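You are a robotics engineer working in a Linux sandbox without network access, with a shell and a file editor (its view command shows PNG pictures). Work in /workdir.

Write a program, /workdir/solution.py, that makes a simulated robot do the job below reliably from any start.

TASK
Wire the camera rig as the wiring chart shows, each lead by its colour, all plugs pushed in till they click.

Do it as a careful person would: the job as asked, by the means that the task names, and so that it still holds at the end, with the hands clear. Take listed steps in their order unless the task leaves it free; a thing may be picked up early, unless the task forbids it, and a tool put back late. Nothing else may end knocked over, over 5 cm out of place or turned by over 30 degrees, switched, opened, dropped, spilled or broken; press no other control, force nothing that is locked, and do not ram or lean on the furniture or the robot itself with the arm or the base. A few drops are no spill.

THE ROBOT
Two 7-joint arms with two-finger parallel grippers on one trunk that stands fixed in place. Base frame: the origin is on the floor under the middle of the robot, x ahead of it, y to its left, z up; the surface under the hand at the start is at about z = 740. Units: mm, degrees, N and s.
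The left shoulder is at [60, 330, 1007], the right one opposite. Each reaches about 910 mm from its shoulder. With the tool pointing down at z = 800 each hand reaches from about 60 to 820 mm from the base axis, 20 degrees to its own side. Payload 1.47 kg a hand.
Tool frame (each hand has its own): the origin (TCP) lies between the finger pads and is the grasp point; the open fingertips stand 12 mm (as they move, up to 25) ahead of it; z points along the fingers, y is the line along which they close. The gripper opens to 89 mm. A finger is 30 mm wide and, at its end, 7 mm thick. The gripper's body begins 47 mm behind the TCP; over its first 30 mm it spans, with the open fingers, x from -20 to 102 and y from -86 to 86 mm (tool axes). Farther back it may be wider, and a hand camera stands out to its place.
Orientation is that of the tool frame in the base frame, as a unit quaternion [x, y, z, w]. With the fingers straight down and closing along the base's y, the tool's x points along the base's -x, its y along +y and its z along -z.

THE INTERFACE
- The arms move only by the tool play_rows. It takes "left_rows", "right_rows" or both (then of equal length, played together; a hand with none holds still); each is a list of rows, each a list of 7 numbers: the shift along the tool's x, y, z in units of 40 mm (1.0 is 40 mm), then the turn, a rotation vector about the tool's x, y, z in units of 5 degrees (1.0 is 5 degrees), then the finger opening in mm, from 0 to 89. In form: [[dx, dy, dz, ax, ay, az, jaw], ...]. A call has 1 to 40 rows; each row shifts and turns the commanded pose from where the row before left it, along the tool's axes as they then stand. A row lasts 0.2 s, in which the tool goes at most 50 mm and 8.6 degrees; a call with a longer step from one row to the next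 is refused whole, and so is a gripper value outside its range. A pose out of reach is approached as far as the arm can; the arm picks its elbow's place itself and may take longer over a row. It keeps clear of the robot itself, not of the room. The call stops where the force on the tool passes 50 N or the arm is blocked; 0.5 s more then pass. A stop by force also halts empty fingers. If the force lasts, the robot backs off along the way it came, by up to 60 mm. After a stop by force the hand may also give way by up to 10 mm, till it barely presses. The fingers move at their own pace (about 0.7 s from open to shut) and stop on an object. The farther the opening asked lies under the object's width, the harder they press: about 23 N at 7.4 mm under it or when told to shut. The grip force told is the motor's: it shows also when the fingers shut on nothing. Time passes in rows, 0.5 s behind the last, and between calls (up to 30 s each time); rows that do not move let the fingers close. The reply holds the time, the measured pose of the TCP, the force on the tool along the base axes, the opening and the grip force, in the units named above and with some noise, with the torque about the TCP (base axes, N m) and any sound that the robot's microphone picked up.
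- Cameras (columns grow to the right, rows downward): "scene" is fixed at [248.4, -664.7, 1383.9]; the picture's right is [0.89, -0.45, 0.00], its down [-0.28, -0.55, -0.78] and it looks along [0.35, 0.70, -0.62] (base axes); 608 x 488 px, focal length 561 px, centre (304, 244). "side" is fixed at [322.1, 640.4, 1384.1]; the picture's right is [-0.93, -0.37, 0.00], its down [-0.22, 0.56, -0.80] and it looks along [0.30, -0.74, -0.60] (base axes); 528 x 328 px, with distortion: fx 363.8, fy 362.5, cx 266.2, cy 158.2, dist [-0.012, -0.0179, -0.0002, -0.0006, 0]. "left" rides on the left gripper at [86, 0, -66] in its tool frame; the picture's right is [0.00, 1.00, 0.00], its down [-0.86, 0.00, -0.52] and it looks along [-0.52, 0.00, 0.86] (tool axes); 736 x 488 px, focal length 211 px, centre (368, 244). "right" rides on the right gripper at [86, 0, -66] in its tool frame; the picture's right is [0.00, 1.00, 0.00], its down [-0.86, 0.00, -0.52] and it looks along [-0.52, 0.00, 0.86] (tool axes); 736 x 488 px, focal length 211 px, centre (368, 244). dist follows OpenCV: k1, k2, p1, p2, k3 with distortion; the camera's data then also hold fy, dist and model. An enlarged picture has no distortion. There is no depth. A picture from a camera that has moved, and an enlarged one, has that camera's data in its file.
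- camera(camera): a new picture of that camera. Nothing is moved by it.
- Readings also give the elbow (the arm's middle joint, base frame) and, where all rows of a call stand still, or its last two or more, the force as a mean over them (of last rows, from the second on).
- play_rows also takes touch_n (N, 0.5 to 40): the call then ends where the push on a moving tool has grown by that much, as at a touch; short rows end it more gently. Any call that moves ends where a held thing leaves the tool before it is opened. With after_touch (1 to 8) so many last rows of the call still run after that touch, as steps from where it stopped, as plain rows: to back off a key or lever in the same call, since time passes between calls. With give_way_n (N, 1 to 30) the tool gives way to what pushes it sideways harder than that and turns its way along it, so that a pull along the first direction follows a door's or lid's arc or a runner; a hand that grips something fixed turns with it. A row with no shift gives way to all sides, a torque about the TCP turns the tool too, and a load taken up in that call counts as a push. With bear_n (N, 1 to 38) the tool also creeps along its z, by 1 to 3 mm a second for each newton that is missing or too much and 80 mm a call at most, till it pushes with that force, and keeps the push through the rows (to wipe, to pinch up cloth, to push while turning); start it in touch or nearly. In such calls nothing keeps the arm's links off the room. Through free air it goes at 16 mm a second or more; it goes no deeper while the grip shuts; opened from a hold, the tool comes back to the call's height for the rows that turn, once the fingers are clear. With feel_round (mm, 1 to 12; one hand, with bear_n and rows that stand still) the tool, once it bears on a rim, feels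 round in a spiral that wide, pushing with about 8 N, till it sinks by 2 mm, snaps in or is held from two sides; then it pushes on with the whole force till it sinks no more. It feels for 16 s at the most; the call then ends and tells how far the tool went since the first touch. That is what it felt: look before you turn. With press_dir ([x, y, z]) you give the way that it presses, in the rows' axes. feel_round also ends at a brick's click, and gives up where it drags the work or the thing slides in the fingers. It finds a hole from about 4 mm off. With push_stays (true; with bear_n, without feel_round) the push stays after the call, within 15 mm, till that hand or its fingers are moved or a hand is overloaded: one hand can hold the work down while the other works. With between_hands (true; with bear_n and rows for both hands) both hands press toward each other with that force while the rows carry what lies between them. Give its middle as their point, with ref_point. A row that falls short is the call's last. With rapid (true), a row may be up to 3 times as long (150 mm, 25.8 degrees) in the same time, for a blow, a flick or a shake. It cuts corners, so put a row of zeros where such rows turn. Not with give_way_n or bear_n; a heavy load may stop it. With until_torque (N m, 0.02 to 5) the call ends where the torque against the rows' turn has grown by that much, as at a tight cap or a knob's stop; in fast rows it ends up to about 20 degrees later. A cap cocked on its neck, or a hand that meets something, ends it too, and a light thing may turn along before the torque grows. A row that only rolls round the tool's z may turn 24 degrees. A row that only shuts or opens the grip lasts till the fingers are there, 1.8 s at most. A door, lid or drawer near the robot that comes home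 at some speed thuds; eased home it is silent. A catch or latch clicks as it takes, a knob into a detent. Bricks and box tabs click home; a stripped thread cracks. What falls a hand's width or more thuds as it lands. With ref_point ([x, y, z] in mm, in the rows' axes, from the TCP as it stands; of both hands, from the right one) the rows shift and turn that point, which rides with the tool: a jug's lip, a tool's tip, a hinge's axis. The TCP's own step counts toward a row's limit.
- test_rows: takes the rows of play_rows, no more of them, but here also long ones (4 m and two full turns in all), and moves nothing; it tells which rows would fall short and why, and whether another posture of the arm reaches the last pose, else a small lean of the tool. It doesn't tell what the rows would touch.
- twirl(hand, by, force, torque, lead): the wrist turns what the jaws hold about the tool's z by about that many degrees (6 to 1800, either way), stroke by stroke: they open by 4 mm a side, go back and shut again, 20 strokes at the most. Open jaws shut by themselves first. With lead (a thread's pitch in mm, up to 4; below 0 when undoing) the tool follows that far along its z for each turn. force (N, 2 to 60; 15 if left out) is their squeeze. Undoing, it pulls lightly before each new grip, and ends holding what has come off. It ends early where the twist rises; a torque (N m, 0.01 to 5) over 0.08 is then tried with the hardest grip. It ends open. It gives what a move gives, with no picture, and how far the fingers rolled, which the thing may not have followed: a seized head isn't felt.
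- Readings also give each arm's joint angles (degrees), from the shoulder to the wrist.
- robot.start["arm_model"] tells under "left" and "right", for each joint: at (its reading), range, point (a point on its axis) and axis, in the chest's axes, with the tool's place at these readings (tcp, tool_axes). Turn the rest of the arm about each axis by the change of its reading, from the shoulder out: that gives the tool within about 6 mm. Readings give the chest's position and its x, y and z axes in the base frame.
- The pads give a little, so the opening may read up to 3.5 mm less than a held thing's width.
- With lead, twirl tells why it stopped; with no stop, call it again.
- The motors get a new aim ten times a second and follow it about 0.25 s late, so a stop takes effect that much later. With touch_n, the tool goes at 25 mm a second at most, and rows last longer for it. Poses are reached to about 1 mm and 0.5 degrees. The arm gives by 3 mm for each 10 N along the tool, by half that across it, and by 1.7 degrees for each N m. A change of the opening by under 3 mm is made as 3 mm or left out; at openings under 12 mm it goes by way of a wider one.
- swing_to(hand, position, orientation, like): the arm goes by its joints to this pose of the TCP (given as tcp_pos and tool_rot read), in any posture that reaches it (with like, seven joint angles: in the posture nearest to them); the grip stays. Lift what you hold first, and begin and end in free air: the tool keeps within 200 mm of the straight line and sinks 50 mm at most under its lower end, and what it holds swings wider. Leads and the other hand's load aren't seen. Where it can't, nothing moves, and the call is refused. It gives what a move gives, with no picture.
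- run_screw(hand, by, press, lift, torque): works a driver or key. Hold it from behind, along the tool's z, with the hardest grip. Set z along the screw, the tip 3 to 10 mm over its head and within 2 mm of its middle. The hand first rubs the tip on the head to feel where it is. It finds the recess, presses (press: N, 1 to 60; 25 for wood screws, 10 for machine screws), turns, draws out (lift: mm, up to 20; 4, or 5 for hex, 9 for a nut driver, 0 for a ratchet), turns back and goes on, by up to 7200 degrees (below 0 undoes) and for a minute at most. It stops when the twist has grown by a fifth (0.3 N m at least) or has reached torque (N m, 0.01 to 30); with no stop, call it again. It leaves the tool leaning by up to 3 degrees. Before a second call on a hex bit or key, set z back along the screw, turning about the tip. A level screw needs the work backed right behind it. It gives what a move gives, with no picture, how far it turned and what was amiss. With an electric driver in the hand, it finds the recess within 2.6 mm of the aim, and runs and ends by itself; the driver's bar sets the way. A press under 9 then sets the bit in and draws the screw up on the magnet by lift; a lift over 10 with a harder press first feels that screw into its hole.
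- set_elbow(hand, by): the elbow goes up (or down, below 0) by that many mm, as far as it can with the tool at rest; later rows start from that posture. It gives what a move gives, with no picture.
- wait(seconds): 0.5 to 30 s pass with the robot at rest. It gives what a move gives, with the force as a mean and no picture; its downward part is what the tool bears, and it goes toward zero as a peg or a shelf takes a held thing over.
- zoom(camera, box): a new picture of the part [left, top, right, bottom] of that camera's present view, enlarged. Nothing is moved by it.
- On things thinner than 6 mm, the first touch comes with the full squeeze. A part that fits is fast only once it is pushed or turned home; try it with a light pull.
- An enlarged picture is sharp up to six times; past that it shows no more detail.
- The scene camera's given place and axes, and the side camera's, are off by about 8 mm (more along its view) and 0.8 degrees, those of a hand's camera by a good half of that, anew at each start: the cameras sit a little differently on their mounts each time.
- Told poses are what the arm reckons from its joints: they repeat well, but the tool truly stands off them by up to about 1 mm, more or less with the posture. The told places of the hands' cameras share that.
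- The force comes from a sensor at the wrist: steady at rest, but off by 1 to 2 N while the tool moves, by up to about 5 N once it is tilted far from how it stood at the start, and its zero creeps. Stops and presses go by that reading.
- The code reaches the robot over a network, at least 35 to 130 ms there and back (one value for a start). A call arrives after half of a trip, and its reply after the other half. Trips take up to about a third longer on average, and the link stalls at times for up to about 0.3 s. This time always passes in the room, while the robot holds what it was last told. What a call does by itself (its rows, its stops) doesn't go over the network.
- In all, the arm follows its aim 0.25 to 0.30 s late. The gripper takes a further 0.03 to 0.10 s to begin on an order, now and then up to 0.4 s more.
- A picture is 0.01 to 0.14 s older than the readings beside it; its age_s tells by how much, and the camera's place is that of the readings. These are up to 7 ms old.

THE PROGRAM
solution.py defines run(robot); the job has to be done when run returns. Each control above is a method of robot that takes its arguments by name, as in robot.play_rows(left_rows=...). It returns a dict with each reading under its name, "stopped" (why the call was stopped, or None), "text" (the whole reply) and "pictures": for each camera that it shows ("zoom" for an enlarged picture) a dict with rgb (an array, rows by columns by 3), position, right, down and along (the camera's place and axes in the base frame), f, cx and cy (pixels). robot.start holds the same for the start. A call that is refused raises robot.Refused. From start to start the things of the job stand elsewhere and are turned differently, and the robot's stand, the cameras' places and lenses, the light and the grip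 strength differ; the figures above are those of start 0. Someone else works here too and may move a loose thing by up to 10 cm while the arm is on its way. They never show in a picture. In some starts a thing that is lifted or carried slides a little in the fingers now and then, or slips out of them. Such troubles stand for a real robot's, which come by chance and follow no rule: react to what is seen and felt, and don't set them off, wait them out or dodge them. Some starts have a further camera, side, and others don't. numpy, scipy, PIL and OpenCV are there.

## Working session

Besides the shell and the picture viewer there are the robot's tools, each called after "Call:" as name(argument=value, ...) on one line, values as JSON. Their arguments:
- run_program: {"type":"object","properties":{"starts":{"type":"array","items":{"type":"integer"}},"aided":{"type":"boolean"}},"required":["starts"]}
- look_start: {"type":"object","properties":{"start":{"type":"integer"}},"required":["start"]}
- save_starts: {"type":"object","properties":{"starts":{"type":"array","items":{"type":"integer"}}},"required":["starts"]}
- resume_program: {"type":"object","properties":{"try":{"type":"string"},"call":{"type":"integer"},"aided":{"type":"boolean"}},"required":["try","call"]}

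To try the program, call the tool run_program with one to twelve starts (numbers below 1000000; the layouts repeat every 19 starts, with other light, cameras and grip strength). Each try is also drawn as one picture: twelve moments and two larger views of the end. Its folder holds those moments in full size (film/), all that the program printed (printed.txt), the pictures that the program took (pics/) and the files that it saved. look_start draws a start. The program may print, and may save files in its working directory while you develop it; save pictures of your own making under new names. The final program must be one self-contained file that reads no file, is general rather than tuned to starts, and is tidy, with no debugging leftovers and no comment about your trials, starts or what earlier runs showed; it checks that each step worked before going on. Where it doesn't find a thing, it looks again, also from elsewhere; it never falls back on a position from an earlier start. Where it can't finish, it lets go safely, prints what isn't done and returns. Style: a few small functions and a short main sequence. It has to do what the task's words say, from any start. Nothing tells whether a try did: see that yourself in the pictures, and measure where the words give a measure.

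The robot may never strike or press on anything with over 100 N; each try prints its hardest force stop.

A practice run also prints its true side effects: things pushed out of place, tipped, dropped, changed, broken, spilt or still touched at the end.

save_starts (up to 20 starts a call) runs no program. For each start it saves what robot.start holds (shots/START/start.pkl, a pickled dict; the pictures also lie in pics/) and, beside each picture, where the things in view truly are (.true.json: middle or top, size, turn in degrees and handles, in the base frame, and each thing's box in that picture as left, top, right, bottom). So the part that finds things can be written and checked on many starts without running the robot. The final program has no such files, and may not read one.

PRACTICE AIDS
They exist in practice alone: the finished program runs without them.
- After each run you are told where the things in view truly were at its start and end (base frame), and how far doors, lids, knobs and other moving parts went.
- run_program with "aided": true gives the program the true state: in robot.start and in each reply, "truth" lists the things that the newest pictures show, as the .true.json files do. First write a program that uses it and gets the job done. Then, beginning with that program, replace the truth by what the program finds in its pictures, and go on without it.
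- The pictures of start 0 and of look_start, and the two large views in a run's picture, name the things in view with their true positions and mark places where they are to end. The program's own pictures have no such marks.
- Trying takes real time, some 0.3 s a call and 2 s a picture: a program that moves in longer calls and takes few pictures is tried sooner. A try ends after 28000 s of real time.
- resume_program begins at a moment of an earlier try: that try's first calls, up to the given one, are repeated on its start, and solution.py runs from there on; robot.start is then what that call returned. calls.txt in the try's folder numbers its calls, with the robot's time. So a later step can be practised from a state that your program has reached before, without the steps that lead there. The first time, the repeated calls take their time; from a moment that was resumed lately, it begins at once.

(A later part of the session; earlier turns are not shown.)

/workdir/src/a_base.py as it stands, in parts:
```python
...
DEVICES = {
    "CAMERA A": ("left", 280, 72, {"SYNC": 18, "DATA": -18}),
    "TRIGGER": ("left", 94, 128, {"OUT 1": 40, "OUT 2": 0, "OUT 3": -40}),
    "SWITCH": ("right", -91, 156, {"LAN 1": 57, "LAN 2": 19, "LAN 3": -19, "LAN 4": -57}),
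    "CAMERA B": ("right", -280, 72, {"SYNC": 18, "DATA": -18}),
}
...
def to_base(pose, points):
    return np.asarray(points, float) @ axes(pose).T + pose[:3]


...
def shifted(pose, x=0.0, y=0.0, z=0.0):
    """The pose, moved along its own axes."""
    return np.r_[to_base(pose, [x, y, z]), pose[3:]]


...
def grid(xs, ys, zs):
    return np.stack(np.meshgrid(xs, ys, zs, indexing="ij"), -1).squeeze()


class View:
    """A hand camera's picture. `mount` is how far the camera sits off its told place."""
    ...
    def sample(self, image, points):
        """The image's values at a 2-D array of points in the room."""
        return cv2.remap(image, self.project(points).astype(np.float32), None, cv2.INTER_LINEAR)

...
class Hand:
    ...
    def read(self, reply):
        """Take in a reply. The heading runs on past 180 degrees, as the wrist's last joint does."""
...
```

```bash
cd /workdir; ls; ls src dev runs; cat src/a_base.py
```

```text
dev
pics
runs
shots
solution.py
src
start0
v
dev:
ba0.py
hooks.py
lib0.py
lib1.py
mont.py
rect0.py
rigs.py
t_collect.py
tri.py

runs:
002_start0
003_start0
004_start0
005_start0
006_start0
007_start12
007_start15
007_start3
007_start7

src:
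a_base.py
"""Wire the camera rig: find the ports and plugs with the hand cameras, push each plug home.

A pose is [x, y, z, heading, pitch, roll] in mm and degrees. Its own axes are x ahead, y left
and z up: ahead is a plug's nose, a port's way in, and the side of a hand that bears the camera.
"""
import itertools

import cv2
import numpy as np
from scipy.optimize import least_squares
from scipy.spatial.transform import Rotation

# The wiring chart. Each lead's left port comes first.
WIRING = {
    "yellow": [("CAMERA A", "SYNC"), ("TRIGGER", "OUT 2")],
    "green": [("CAMERA A", "DATA"), ("SWITCH", "LAN 1")],
    "orange": [("TRIGGER", "OUT 3"), ("CAMERA B", "SYNC")],
    "blue": [("SWITCH", "LAN 3"), ("CAMERA B", "DATA")],
}
SQUARE = {"green", "blue", "DATA", "LAN 1", "LAN 2", "LAN 3", "LAN 4"}

# Each device: the hand that serves it, its place along the rail, its width, its ports' places.
DEVICES = {
    "CAMERA A": ("left", 280, 72, {"SYNC": 18, "DATA": -18}),
    "TRIGGER": ("left", 94, 128, {"OUT 1": 40, "OUT 2": 0, "OUT 3": -40}),
    "SWITCH": ("right", -91, 156, {"LAN 1": 57, "LAN 2": 19, "LAN 3": -19, "LAN 4": -57}),
    "CAMERA B": ("right", -280, 72, {"SYNC": 18, "DATA": -18}),
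}
TABLE = 740.0
PORT_HEIGHT = TABLE + 50
DEVICE_TOP = TABLE + 79
TRAVEL_HEIGHT = TABLE + 125

# Hue (degrees) and least saturation, in log colour ratios against the table top.
HUES = {"yellow": (-75, 0.6), "orange": (-40, 0.55), "green": (-137, 0.4), "blue": (122, 0.3),
        "red": (-5, 0.7), "teal": (-175, 0.5)}

CAMERA_AT = np.array([86.5, 0.0, 66.3])
CAMERA_AXES = np.array([[0, -1, 0], [-0.856, 0, 0.517], [-0.517, 0, -0.856]]).T
FLIP = np.diag([1.0, -1.0, -1.0])


# ---------------------------------------------------------------- geometry and pictures

def axes(pose):
    return Rotation.from_euler("ZYX", pose[3:], degrees=True).as_matrix()


def to_base(pose, points):
    return np.asarray(points, float) @ axes(pose).T + pose[:3]


def to_local(pose, points):
    return (np.asarray(points, float) - pose[:3]) @ axes(pose)


def shifted(pose, x=0.0, y=0.0, z=0.0):
    """The pose, moved along its own axes."""
    return np.r_[to_base(pose, [x, y, z]), pose[3:]]


def wrap(angle):
    return (angle + 180) % 360 - 180


def grid(xs, ys, zs):
    return np.stack(np.meshgrid(xs, ys, zs, indexing="ij"), -1).squeeze()


class View:
    """A hand camera's picture. `mount` is how far the camera sits off its told place."""

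    def __init__(self, picture, mount, white):
        self.picture, self.white = picture, white
        self.rgb = picture["rgb"].astype(np.float32)
        self.f = picture["f"]
        self.centre = np.array([picture["cx"], picture["cy"]]) - 0.5
        self.set_mount(mount)

    def set_mount(self, mount):
        told = np.array([self.picture[k] for k in ("right", "down", "along")]).T
        self.at = self.picture["position"] + told @ mount[:3]
        self.axes = told @ Rotation.from_rotvec(mount[3:], degrees=True).as_matrix()

    def project(self, points):
        seen = (points - self.at) @ self.axes
        return seen[..., :2] / np.maximum(seen[..., 2:], 1e-3) * self.f + self.centre

    def on_level(self, pixel, z):
        ray = self.axes @ np.r_[(pixel - self.centre) / self.f, 1]
        return self.at + ray * (z - self.at[2]) / ray[2]

    def sample(self, image, points):
        """The image's values at a 2-D array of points in the room."""
        return cv2.remap(image, self.project(points).astype(np.float32), None, cv2.INTER_LINEAR)

    def colour(self, name):
        """How surely each pixel has that colour, from 0 to 1."""
        rgb = cv2.GaussianBlur(self.rgb, (0, 0), 0.6)
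        red, green, blue = cv2.split(np.log((rgb + 4) / (self.white + 4)).astype(np.float32))
        hue, least = HUES[name]
        off = np.abs(wrap(np.degrees(np.arctan2(blue - green, red - green)) - hue))
        saturation = np.hypot(red - green, blue - green)
        return np.clip(2.5 * saturation / least - 2, 0, 1) * np.clip((22 - off) / 8, 0, 1)


# ---------------------------------------------------------------- hands

class Hand:
    def __init__(self, robot, name):
        self.robot, self.name = robot, name
        self.side = 1 if name == "left" else -1
        self.shoulder = np.array([60.0, 330.0 * self.side])
        self.mount = np.zeros(6)
        self.white = np.median(robot.start["pictures"][name]["rgb"][100:280, 220:520], (0, 1))
        self.jaw = 89.0
        self.read(robot.start)

    def read(self, reply):
        """Take in a reply. The heading runs on past 180 degrees, as the wrist's last joint does."""
        get = lambda key: reply[f"{self.name}_{key}"]
        turn = Rotation.from_quat(get("tool_rot")) * Rotation.from_matrix(FLIP)
        self.pose = np.r_[get("tcp_pos"), turn.as_euler("ZYX", degrees=True)]
        rough = self.bearing(self.pose) + self.side * get("joint angles")[6]
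        self.pose[3] = rough + wrap(self.pose[3] - rough)
        self.force, self.width = np.array(get("ft_force")), get("gripper_width")
        self.clicked = "snap" in str(reply.get("heard")) or "click" in str(reply.get("heard"))
        self.stopped = bool(reply["stopped"])

    def bearing(self, pose):
        x, y = pose[:2] - self.shoulder
        return np.degrees(np.arctan2(y, x))

    def play(self, rows, **options):
        rows = [[float(v) for v in row] + [float(self.jaw)] for row in rows]
        self.read(self.robot.play_rows(**{self.name + "_rows": rows}, **options))

    def move(self, goal, step=40.0, **options):
        """Go straight to a pose, by `step` mm a row. False if stopped or short of it."""
        start, goal = self.pose, np.asarray(goal, float)
        way = goal - start
        count = int(max(np.linalg.norm(way[:3]) / step, np.abs(way[3:]).sum() / 8)) + 1
        turns = [axes(start + way * i / count) @ FLIP for i in range(count + 1)]
        rows = [np.r_[a.T @ way[:3] / count / 40, Rotation.from_matrix(a.T @ b).as_rotvec(degrees=True) / 5]
                for a, b in zip(turns, turns[1:])]
        for first in range(0, count, 40):
            self.play(rows[first:first + 40], **options)
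            if self.stopped:
                return False
        return np.abs(self.pose - goal).max() < 6

    def settle(self, goal, within=0.6):
        """Work off what the joints' friction leaves of a move."""
        for _ in range(4):
            if np.abs(goal - self.pose).max() <= within:
                return
            self.move(self.pose + 0.75 * (goal - self.pose))

    def travel(self, goal, **options):
        """Go to a pose by way of the free air over the rig and the cables."""
        goal = np.asarray(goal, float)
        over = goal.copy()
        over[2] = max(goal[2], TRAVEL_HEIGHT)
        if self.pose[2] < TRAVEL_HEIGHT - 15:
            self.move(np.r_[self.pose[:2], TRAVEL_HEIGHT, self.pose[3:]], **options)
        arrived = self.move(over, **options)
        return arrived and (over[2] == goal[2] or self.move(goal, **options))

    def park(self):
        place = np.array([330, 450 * self.side, TABLE + 260, -45 * self.side, 0, 0])
        if np.linalg.norm(self.pose[:3] - place[:3]) > 30:
            self.travel(place)

    def camera_pose(self, at, heading, pitch=0.0):
        """The hand's pose that puts its camera at a point."""
        return shifted(np.r_[at, heading, pitch, 0], *-CAMERA_AT)

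    def look(self, at=None, zoom=1.0):
        if at is None:
            picture = self.robot.camera(camera=self.name)["pictures"][self.name]
            return View(picture, self.mount, self.white)
        lens = self.robot.start["pictures"][self.name]
        size = np.array(lens["rgb"].shape[1::-1], float)
        seen = (to_local(self.pose, at) - CAMERA_AT) @ CAMERA_AXES - self.mount[:3]
        half = size / 2 / zoom
        middle = np.clip(seen[:2] / seen[2] * lens["f"] + size / 2, half, size - half)
        box = [float(v) for v in np.r_[middle - half, middle + half]]
        return View(self.robot.zoom(camera=self.name, box=box)["pictures"]["zoom"], self.mount, self.white)
```

```bash
cd /workdir; cat dev/hooks.py; cat dev/t_collect.py; cat dev/mont.py; cat dev/ba0.py; ls -la runs/007_start3 | head -60
```

```text
# ---- development hooks
import pickle as _pk, time as _tm
np.set_printoptions(precision=1, suppress=True, linewidth=220)
_n = [0]
_look = Hand.look
def _dlook(self, *a, **k):
    v = _look(self, *a, **k); _n[0] += 1; v.tag = _n[0]
    with open(f'v{_n[0]:03d}.pkl', 'wb') as f:
        _pk.dump({'picture': {k: x for k, x in v.picture.items() if k != 'rgb'}, 'png': cv2.imencode('.png', v.picture['rgb'])[1], 'mount': self.mount, 'white': self.white, 'pose': self.pose, 'hand': self.name, 'width': self.width, 'args': (a, k), 'truth': _truth[0]}, f)
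    print(f'  [v{_n[0]:03d}] {self.name} call {_calls[0]}')
    return v
Hand.look = _dlook
_truth = [None]; _calls = [0]
class _Spy:
    def __init__(s, r): s._r = r; s.start = r.start; s.Refused = r.Refused
    def __getattr__(s, k):
        def call(**kw):
            rep = getattr(s._r, k)(**kw); _calls[0] += 1
            if 'truth' in rep and rep.get('pictures'): _truth[0] = rep['truth']
            if k == 'play_rows' and (rep['stopped'] or rep.get('heard')):
                h = 'left' if 'left_rows' in kw else 'right'
                print(f"    call {_calls[0]} t={rep['t']} {h} {rep[h+'_tcp_pos']} F={rep[h+'_ft_force']} heard={rep.get('heard')} stop={str(rep['stopped'])[:95]}")
            return rep
        return call
_move = Hand.move
def _dmove(self, goal, *a, **k):
    ok = _move(self, goal, *a, **k)
    if not ok and not self.stopped: print(f'    call {_calls[0]} SHORT', self.name, np.asarray(goal), self.pose - goal)
    return ok
Hand.move = _dmove
_run = run
def run(robot):
    return _run(_Spy(robot))
def run(robot):
    L, R = Hand(robot, 'left'), Hand(robot, 'right')
    R.park()
    L.move(L.camera_pose([380, 60, 1080], -180, 22)); v = L.look()
    cen = {}
    for c in ['red', 'teal']:
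        n, lab, st, ce = cv2.connectedComponentsWithStats((v.colour(c) > 0.5).astype(np.uint8))
        P = [(st[i, 4], v.on_level(ce[i], 793)) for i in range(1, n) if st[i, 4] > 100]
        print(c, P)
        cen[c] = max([p for p in P if 600 < p[1][0] < 850 and abs(p[1][1]) < 450], key=lambda p: p[0])[1]
    d = cen['red'] - cen['teal']
    rig = shifted(np.r_[(cen['red'] + cen['teal']) / 2, np.degrees(np.arctan2(-d[0], d[1])), 0, 0], -30); rig[2] = 790
    print('rig', rig, np.linalg.norm(d))
    for H in (L, R):
        for name, (h, along, w, ports) in DEVICES.items():
            if h != H.name: continue
            P = to_base(rig, [0, along, 0])
            for turn, pitch in [(12, 38), (65, 25), (15, 0), (40, 15)]:
                pose = np.r_[P, rig[3] - H.side * (180 - turn), pitch, 0]
                H.travel(shifted(pose, *(-CAMERA_AT - 180 * CAMERA_AXES[:, 2]))); H.play([[0] * 6])
                H.look(P, 3)
        H.jaw = 22
        H.travel(H.camera_pose([500, 40 * H.side, 1070], 0, -20)); H.look()
        things = [t for t in robot.start['truth'] if 'plug' in t['name']]
        for col in (['yellow', 'blue'] if H is L else ['green', 'orange']):
            t = [t for t in things if t['name'].startswith(col)][0]; c = np.array(t['centre']); hd = wrap(t['yaw'] + 90)
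            if np.linalg.norm(c[:2] - H.shoulder) > 690: continue
            H.travel(H.camera_pose(c + [0, 0, 175], hd)); H.look(c, 3)
            H.move(np.r_[c[:2], 850, hd, 0, 0]); H.look(c, 3)
        H.park()
import sys,pickle,cv2,numpy as np
# usage: mont.py out cols scale files...
out,cols,sc=sys.argv[1],int(sys.argv[2]),float(sys.argv[3]); ims=[]
for f in sys.argv[4:]:
    if f.endswith('.pkl'):
        im=list(pickle.load(open(f,'rb'))['rep']['pictures'].values())[0]['rgb'][:,:,::-1].copy()
    else: im=cv2.imread(f)
    im=cv2.resize(im,None,fx=sc,fy=sc,interpolation=cv2.INTER_AREA if sc<1 else cv2.INTER_CUBIC)
    cv2.putText(im,f.split('/')[-1][:-4],(4,14),0,0.45,(0,255,255),1); ims.append(im)
h=max(i.shape[0] for i in ims); w=max(i.shape[1] for i in ims)
W=np.zeros((h*((len(ims)+cols-1)//cols),w*cols,3),np.uint8)
for k,i in enumerate(ims): W[k//cols*h:k//cols*h+i.shape[0],k%cols*w:k%cols*w+i.shape[1]]=i
cv2.imwrite(out,W)
import pickle,numpy as np,cv2
from scipy.spatial.transform import Rotation as Rot
from scipy.optimize import least_squares
np.set_printoptions(precision=2,suppress=True,linewidth=200)
X0=np.array([[698.4,132.7,793],[698.9,93,793],[699.1,53,793]])
def proj(p,X,c=np.zeros(6)):
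    A=np.array([p['right'],p['down'],p['along']]).T
    o=p['position']+A@c[:3]; A=A@Rot.from_rotvec(np.radians(c[3:])).as_matrix()
    q=(X-o)@A; return q[...,:2]/q[...,2:]*p['f']+[p['cx'],p['cy']]
for h in ['left','right']:
    obs=[]
    for k in range(8):
        d=pickle.load(open(f'runs/003_start0/{h}{k}.pkl','rb')); p=d['rep']['pictures']['zoom']
        L=d['last']; R=Rot.from_quat(L[h+'_tool_rot']).as_matrix()
        print(k,R.T@(p['position']-L[h+'_tcp_pos']),L[h+'_joint angles'])
        g=cv2.cvtColor(p['rgb'],cv2.COLOR_RGB2GRAY).astype(np.float32)
        bg=cv2.medianBlur(g.astype(np.uint8),41).astype(np.float32)
        m=(g<0.8*bg).astype(np.uint8)
        n,lab,st,ce=cv2.connectedComponentsWithStats(m)
        for j,u in enumerate(proj(p,X0)):
            c=[i for i in range(1,n) if 60<st[i,4]<900 and st[i,4]>0.65*st[i,2]*st[i,3] and np.linalg.norm(ce[i]-u)<32]
            if len(c)==1: obs.append((p,j,ce[c[0]]+0.5,k))
    f=lambda x:np.concatenate([proj(p,x[6:].reshape(3,3)[j],x[:6])-u for p,j,u,k in obs])
    r=least_squares(f,np.r_[np.zeros(6),X0.ravel()])
    print(h,len(obs),r.x[:6],r.x[6:].reshape(3,3),'rms px',np.sqrt(np.mean(r.fun**2)))
    print(np.c_[[o[3] for o in obs],r.fun.reshape(-1,2)].T)
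    print('sd',np.sqrt(np.diag(np.linalg.inv(r.jac.T@r.jac))))
total 12860
drwxr-xr-x  4 agent agent    4096 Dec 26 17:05 .
drwxr-xr-x 11 agent agent    4096 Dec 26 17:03 ..
-rw-r--r--  1 agent agent    1570 Jan  1  1970 calls.txt
drwxr-xr-x  2 agent agent    4096 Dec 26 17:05 film
-rw-r--r--  1 agent agent 1265474 Jan  1  1970 film.png
drwxr-xr-x  2 agent agent    4096 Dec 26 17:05 pics
-rw-r--r--  1 agent agent     825 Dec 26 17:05 printed.txt
-rw-r--r--  1 agent agent   11375 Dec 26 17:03 solution.py
-rw-r--r--  1 agent agent  399209 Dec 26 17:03 v001.pkl
-rw-r--r--  1 agent agent  392135 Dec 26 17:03 v002.pkl
-rw-r--r--  1 agent agent  414216 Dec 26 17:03 v003.pkl
-rw-r--r--  1 agent agent  396402 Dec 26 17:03 v004.pkl
-rw-r--r--  1 agent agent  411367 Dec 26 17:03 v005.pkl
-rw-r--r--  1 agent agent  428102 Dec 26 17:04 v006.pkl
-rw-r--r--  1 agent agent  435839 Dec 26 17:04 v007.pkl
-rw-r--r--  1 agent agent  390608 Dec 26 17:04 v008.pkl
-rw-r--r--  1 agent agent  418742 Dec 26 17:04 v009.pkl
-rw-r--r--  1 agent agent  402509 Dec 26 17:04 v010.pkl
-rw-r--r--  1 agent agent  417967 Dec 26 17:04 v011.pkl
-rw-r--r--  1 agent agent  429863 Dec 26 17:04 v012.pkl
-rw-r--r--  1 agent agent  361487 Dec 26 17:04 v013.pkl
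-rw-r--r--  1 agent agent  373805 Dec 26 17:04 v014.pkl
-rw-r--r--  1 agent agent  493399 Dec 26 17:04 v015.pkl
-rw-r--r--  1 agent agent  506646 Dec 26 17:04 v016.pkl
-rw-r--r--  1 agent agent  470303 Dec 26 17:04 v017.pkl
-rw-r--r--  1 agent agent  499614 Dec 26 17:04 v018.pkl
-rw-r--r--  1 agent agent  464109 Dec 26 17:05 v019.pkl
-rw-r--r--  1 agent agent  473428 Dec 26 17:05 v020.pkl
-rw-r--r--  1 agent agent  461155 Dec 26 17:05 v021.pkl
-rw-r--r--  1 agent agent  469595 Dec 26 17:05 v022.pkl
-rw-r--r--  1 agent agent  479561 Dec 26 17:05 v023.pkl
-rw-r--r--  1 agent agent  454551 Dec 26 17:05 v024.pkl
-rw-r--r--  1 agent agent  471691 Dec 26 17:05 v025.pkl
-rw-r--r--  1 agent agent  441783 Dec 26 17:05 v026.pkl
-rw-r--r--  1 agent agent  453385 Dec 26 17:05 v027.pkl
```

```bash
cd /workdir; cat > dev/mont.py <<'E'
import sys,pickle,cv2,numpy as np
# usage: mont.py out cols scale files...
out,cols,sc=sys.argv[1],int(sys.argv[2]),float(sys.argv[3]); ims=[]
for f in sys.argv[4:]:
    if f.endswith('.pkl'):
        d=pickle.load(open(f,'rb'))
        im=(list(d['rep']['pictures'].values())[0]['rgb'] if 'rep' in d else cv2.imdecode(d['png'],1))[:,:,::-1].copy()
    else: im=cv2.imread(f)
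    im=cv2.resize(im,None,fx=sc,fy=sc,interpolation=cv2.INTER_AREA if sc<1 else cv2.INTER_CUBIC)
    cv2.putText(im,f.split('/')[-1][:-4],(4,14),0,0.45,(0,255,255),1); ims.append(im)
h=max(i.shape[0] for i in ims); w=max(i.shape[1] for i in ims)
W=np.zeros((h*((len(ims)+cols-1)//cols),w*cols,3),np.uint8)
for k,i in enumerate(ims): W[k//cols*h:k//cols*h+i.shape[0],k%cols*w:k%cols*w+i.shape[1]]=i
cv2.imwrite(out,W)
E
python dev/mont.py v/m.png 4 0.55 runs/007_start12/v00[2-9].pkl runs/007_start12/v01[5-9].pkl runs/007_start12/v02[0-2].pkl
python dev/mont.py v/m2.png 3 0.7 runs/007_start12/v001.pkl runs/007_start12/v01[0-4].pkl runs/007_start12/v02[3-7].pkl
```

```text
(no output)
```

View /workdir/v/m.png

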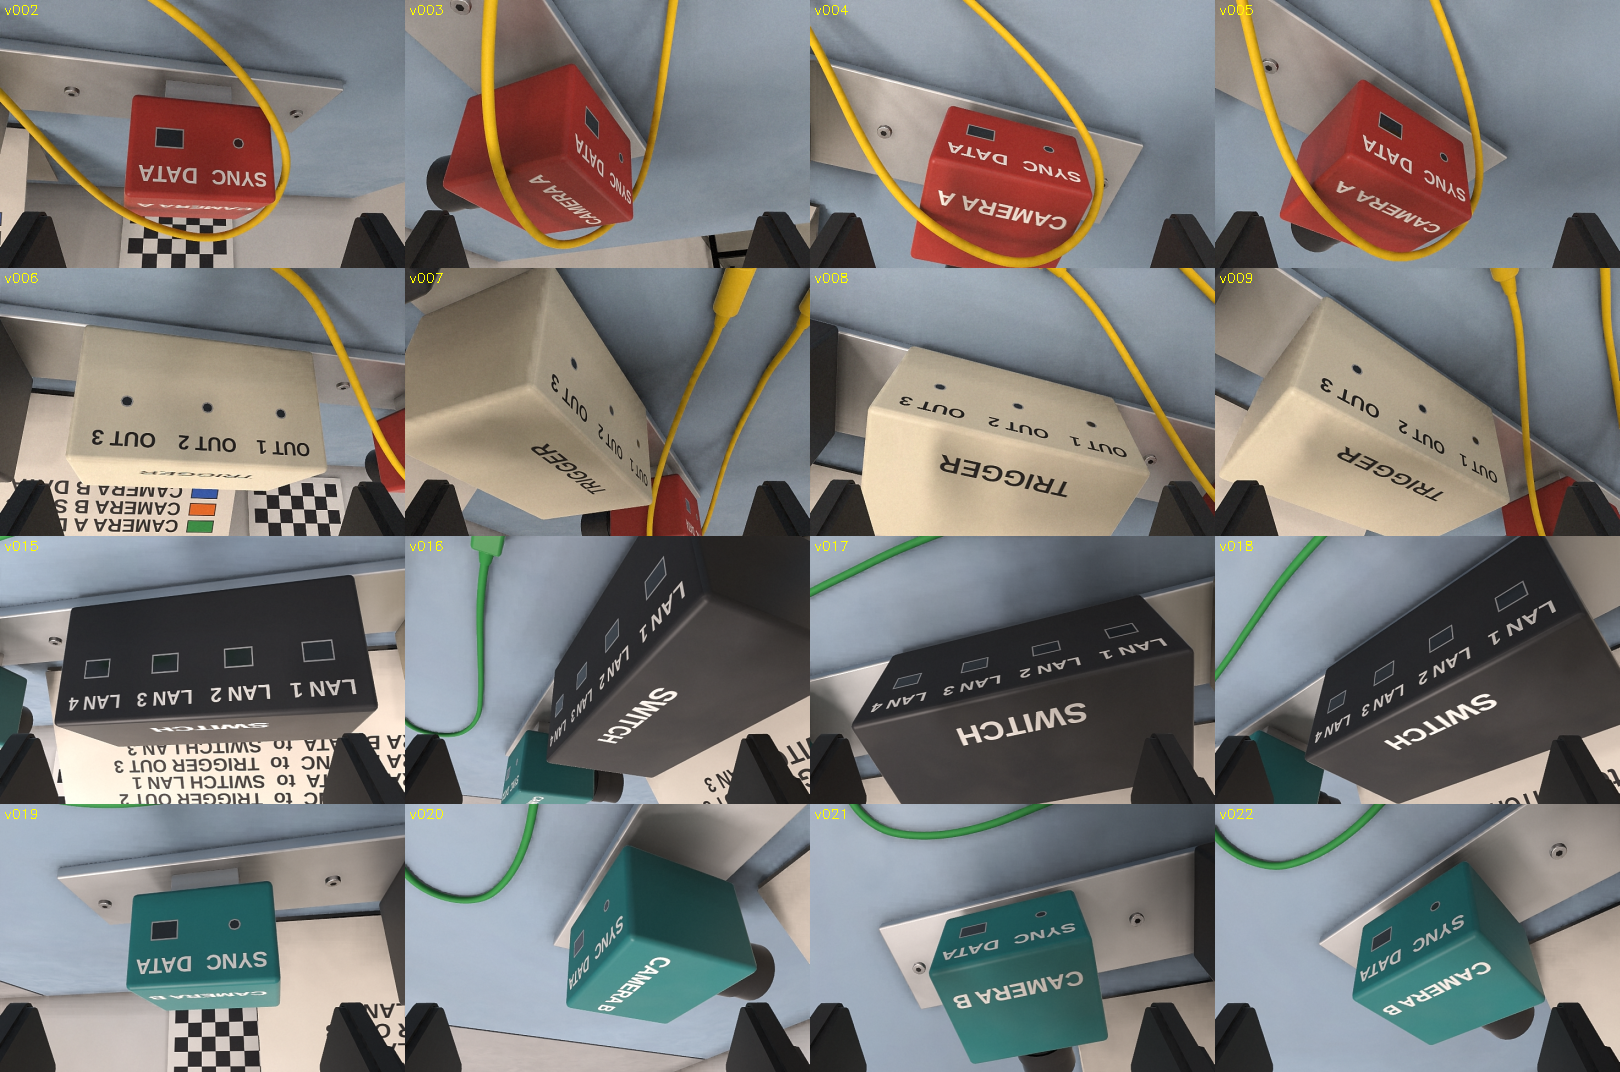

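View /workdir/v/m2.png

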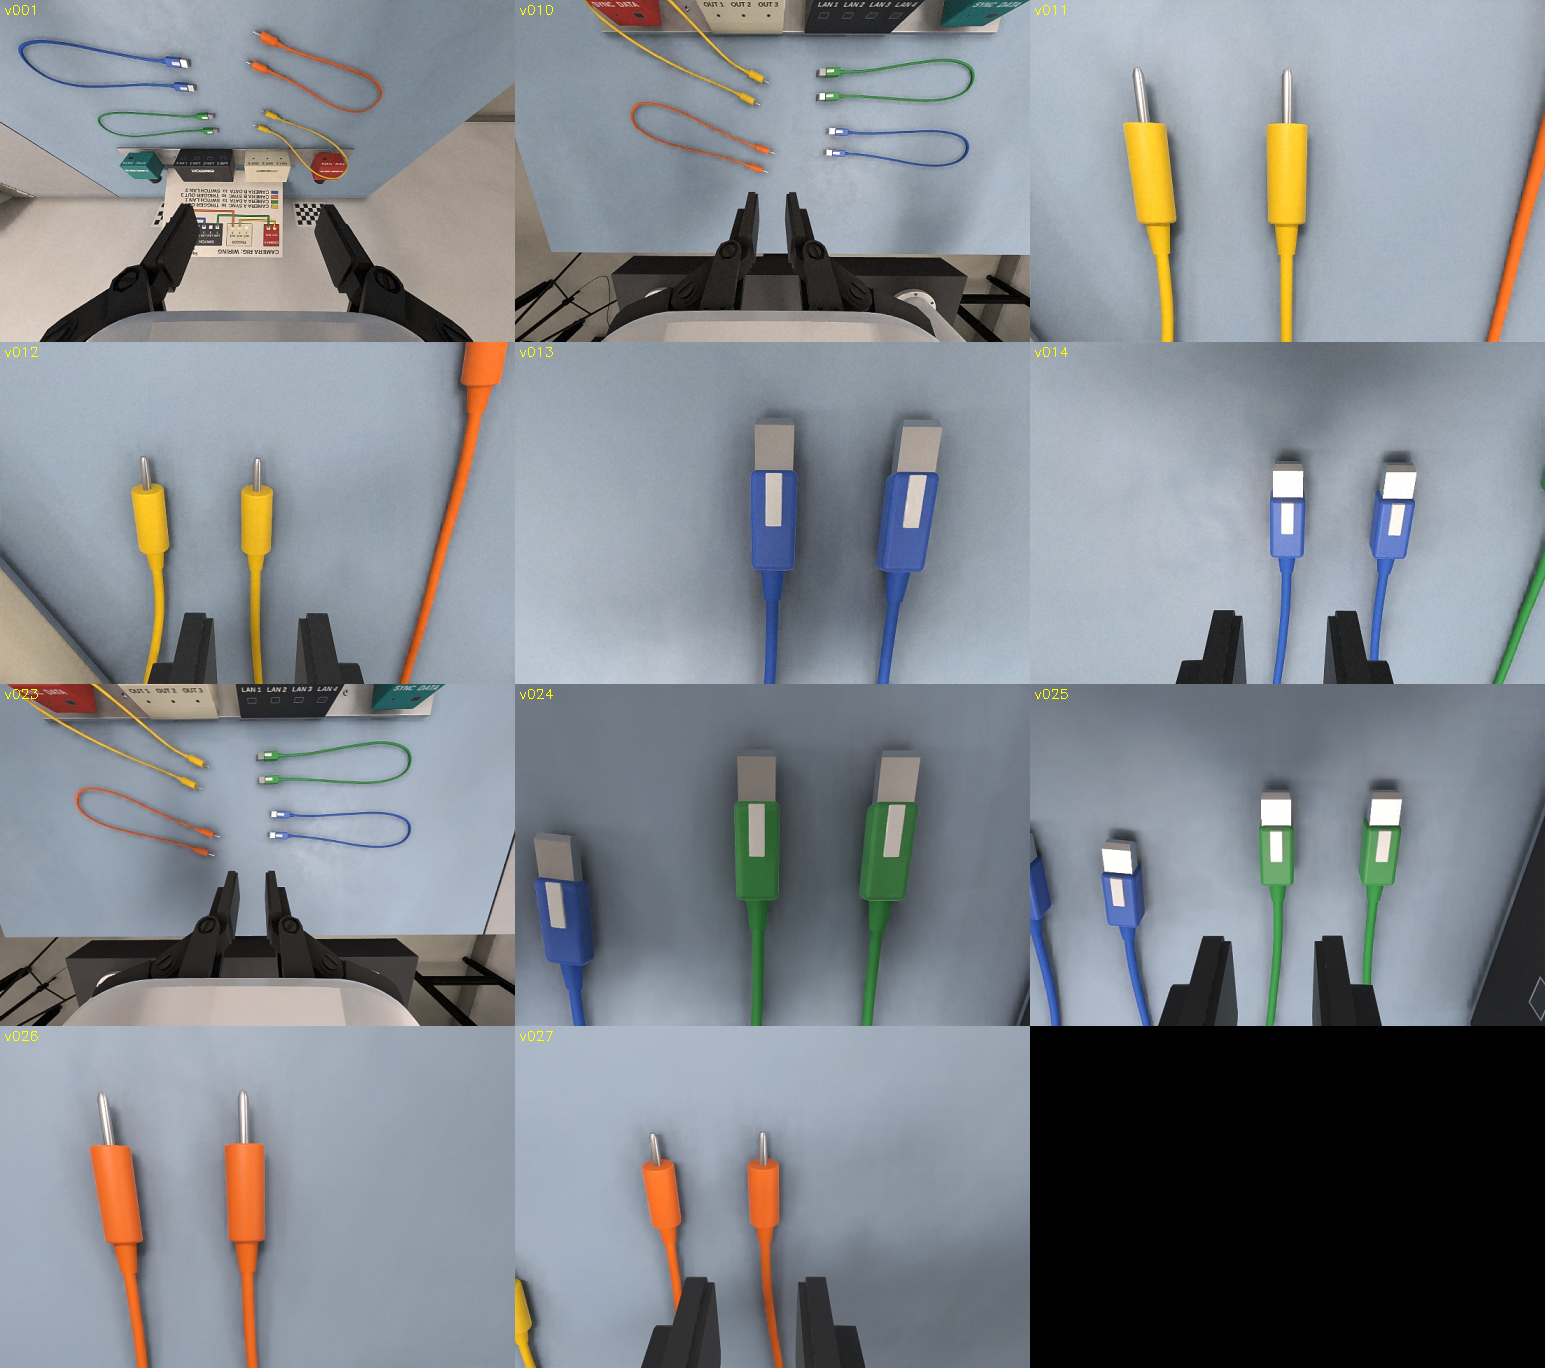

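```bash
cd /workdir; cat > dev/off.py <<'E'
import pickle,glob,sys,os
sys.path.insert(0,'/workdir')
_src=''.join(open(f).read() for f in sorted(glob.glob('/workdir/src/*.py')))
exec(compile(_src,'src','exec'))
np.set_printoptions(precision=2,suppress=True,linewidth=200)
def load(f,mount=None):
    d=pickle.load(open(f,'rb'))
    p=dict(d['picture']); p['rgb']=cv2.imdecode(d['png'],1)
    v=View(p,d['mount'] if mount is None else mount,d['white']); v.d=d
    return v
E
cat > dev/t_face.py <<'E'
exec(open('/workdir/dev/off.py').read())
rigs={3:(692,45.5,-0.7),7:(699,-49.5,-0.4),12:(702,-7.5,0.5),15:(699.7,48.5,0.3)}
rows=[]
for s in (3,15):
    x,y,h=rigs[s]; rig=np.array([x,y,790,h,0,0])
    for k,name in zip((2,6,15,19),DEVICES):
        pose=shifted(rig,0,DEVICES[name][1]); r=[]
        for j in range(4):
            v=load(f'runs/007_start{s}/v{k+j:03d}.pkl')
            g=to_base(pose,grid([0],np.arange(80,-80,-.35),np.arange(35,-30,-.35)).transpose(1,0,2))
            r.append(v.sample(v.rgb,g))
        rows.append(np.hstack(r))
cv2.imwrite('v/m.png',np.vstack(rows)[:,:,::-1])
E
python dev/t_face.py; cat runs/007_start3/printed.txt | head -5; cat shots/3/pics/*scene.true.json | head -c 2500
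```

```text
  [v001] left call 3
red [(np.int32(1396), array([725.4, 319.1, 793. ])), (np.int32(202), array([1541.1,  432.3,  793. ]))]
teal [(np.int32(1090), array([ 718.4, -228.9,  793. ]))]
rig [692.   45.5 790.   -0.7   0.    0. ] 548.0695777115864
  [v002] left call 7
{"time_s": 0.0, "things": [{"name": "yellow lead", "centre": [643.0, 282.0, 743.0], "corners": [[609.0, 392.0, 742.0], [628.0, 152.0, 746.0], [670.0, 142.0, 746.0], [651.0, 399.0, 742.0]], "top_z": 746.0, "box": [166, 333, 257, 488]}, {"name": "yellow plug", "centre": [622.0, 129.0, 746.0], "size": [13.0, 13.0, 52.0], "yaw": 167.0, "tilt": 90, "foot_top_z": [740.0, 753.0], "box": [254, 323, 274, 348]}, {"name": "yellow plug", "centre": [665.0, 119.0, 746.0], "size": [13.0, 13.0, 52.0], "yaw": 167.0, "tilt": 90, "foot_top_z": [740.0, 753.0], "box": [232, 311, 252, 335]}, {"name": "green lead", "centre": [634.0, -195.0, 743.0], "corners": [[605.0, -69.0, 746.0], [610.0, -308.0, 742.0], [652.0, -309.0, 742.0], [646.0, -53.0, 746.0]], "top_z": 747.0, "box": [287, 164, 349, 249]}, {"name": "green plug", "centre": [595.0, -48.0, 746.0], "size": [14.0, 13.0, 51.0], "yaw": 23.0, "tilt": 90, "foot_top_z": [740.0, 753.0], "box": [310, 248, 319, 271]}, {"name": "green plug", "centre": [637.0, -31.0, 746.0], "size": [14.0, 13.0, 51.0], "yaw": 22.0, "tilt": 90, "foot_top_z": [740.0, 753.0], "box": [285, 249, 294, 272]}, {"name": "orange lead", "centre": [550.0, 289.0, 743.0], "corners": [[515.0, 155.0, 746.0], [558.0, 151.0, 746.0], [581.0, 403.0, 742.0], [543.0, 407.0, 742.0]], "top_z": 746.0, "box": [219, 357, 325, 488]}, {"name": "orange plug", "centre": [512.0, 132.0, 746.0], "size": [13.0, 13.0, 52.0], "yaw": 174.0, "tilt": 90, "foot_top_z": [740.0, 753.0], "box": [322, 341, 337, 369]}, {"name": "orange plug",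 "centre": [556.0, 127.0, 746.0], "size": [13.0, 13.0, 52.0], "yaw": 174.0, "tilt": 90, "foot_top_z": [740.0, 753.0], "box": [296, 332, 312, 359]}, {"name": "blue lead", "centre": [602.0, -116.0, 743.0], "corners": [[538.0, 6.0, 746.0], [619.0, -232.0, 742.0], [655.0, -221.0, 742.0], [581.0, 21.0, 746.0]], "top_z": 747.0, "box": [301, 189, 342, 288]}, {"name": "blue plug", "centre": [530.0, 29.0, 746.0], "size": [14.0, 13.0, 51.0], "yaw": 18.0, "tilt": 90, "foot_top_z": [740.0, 753.0], "box": [333, 288, 342, 314]}, {"name": "blue plug", "centre": [572.0, 43.0, 746.0], "size": [14.0, 13.0, 51.0], "yaw": 21.0, "tilt": 90, "foot_top_z": [740.0, 753.0], "box": [307, 288, 316, 314]}]}[ WARN:0@0.610] global loadsave.cpp:1063 imwrite_ Unsupported depth image for selected encoder is fallbacked to CV_8U.
```

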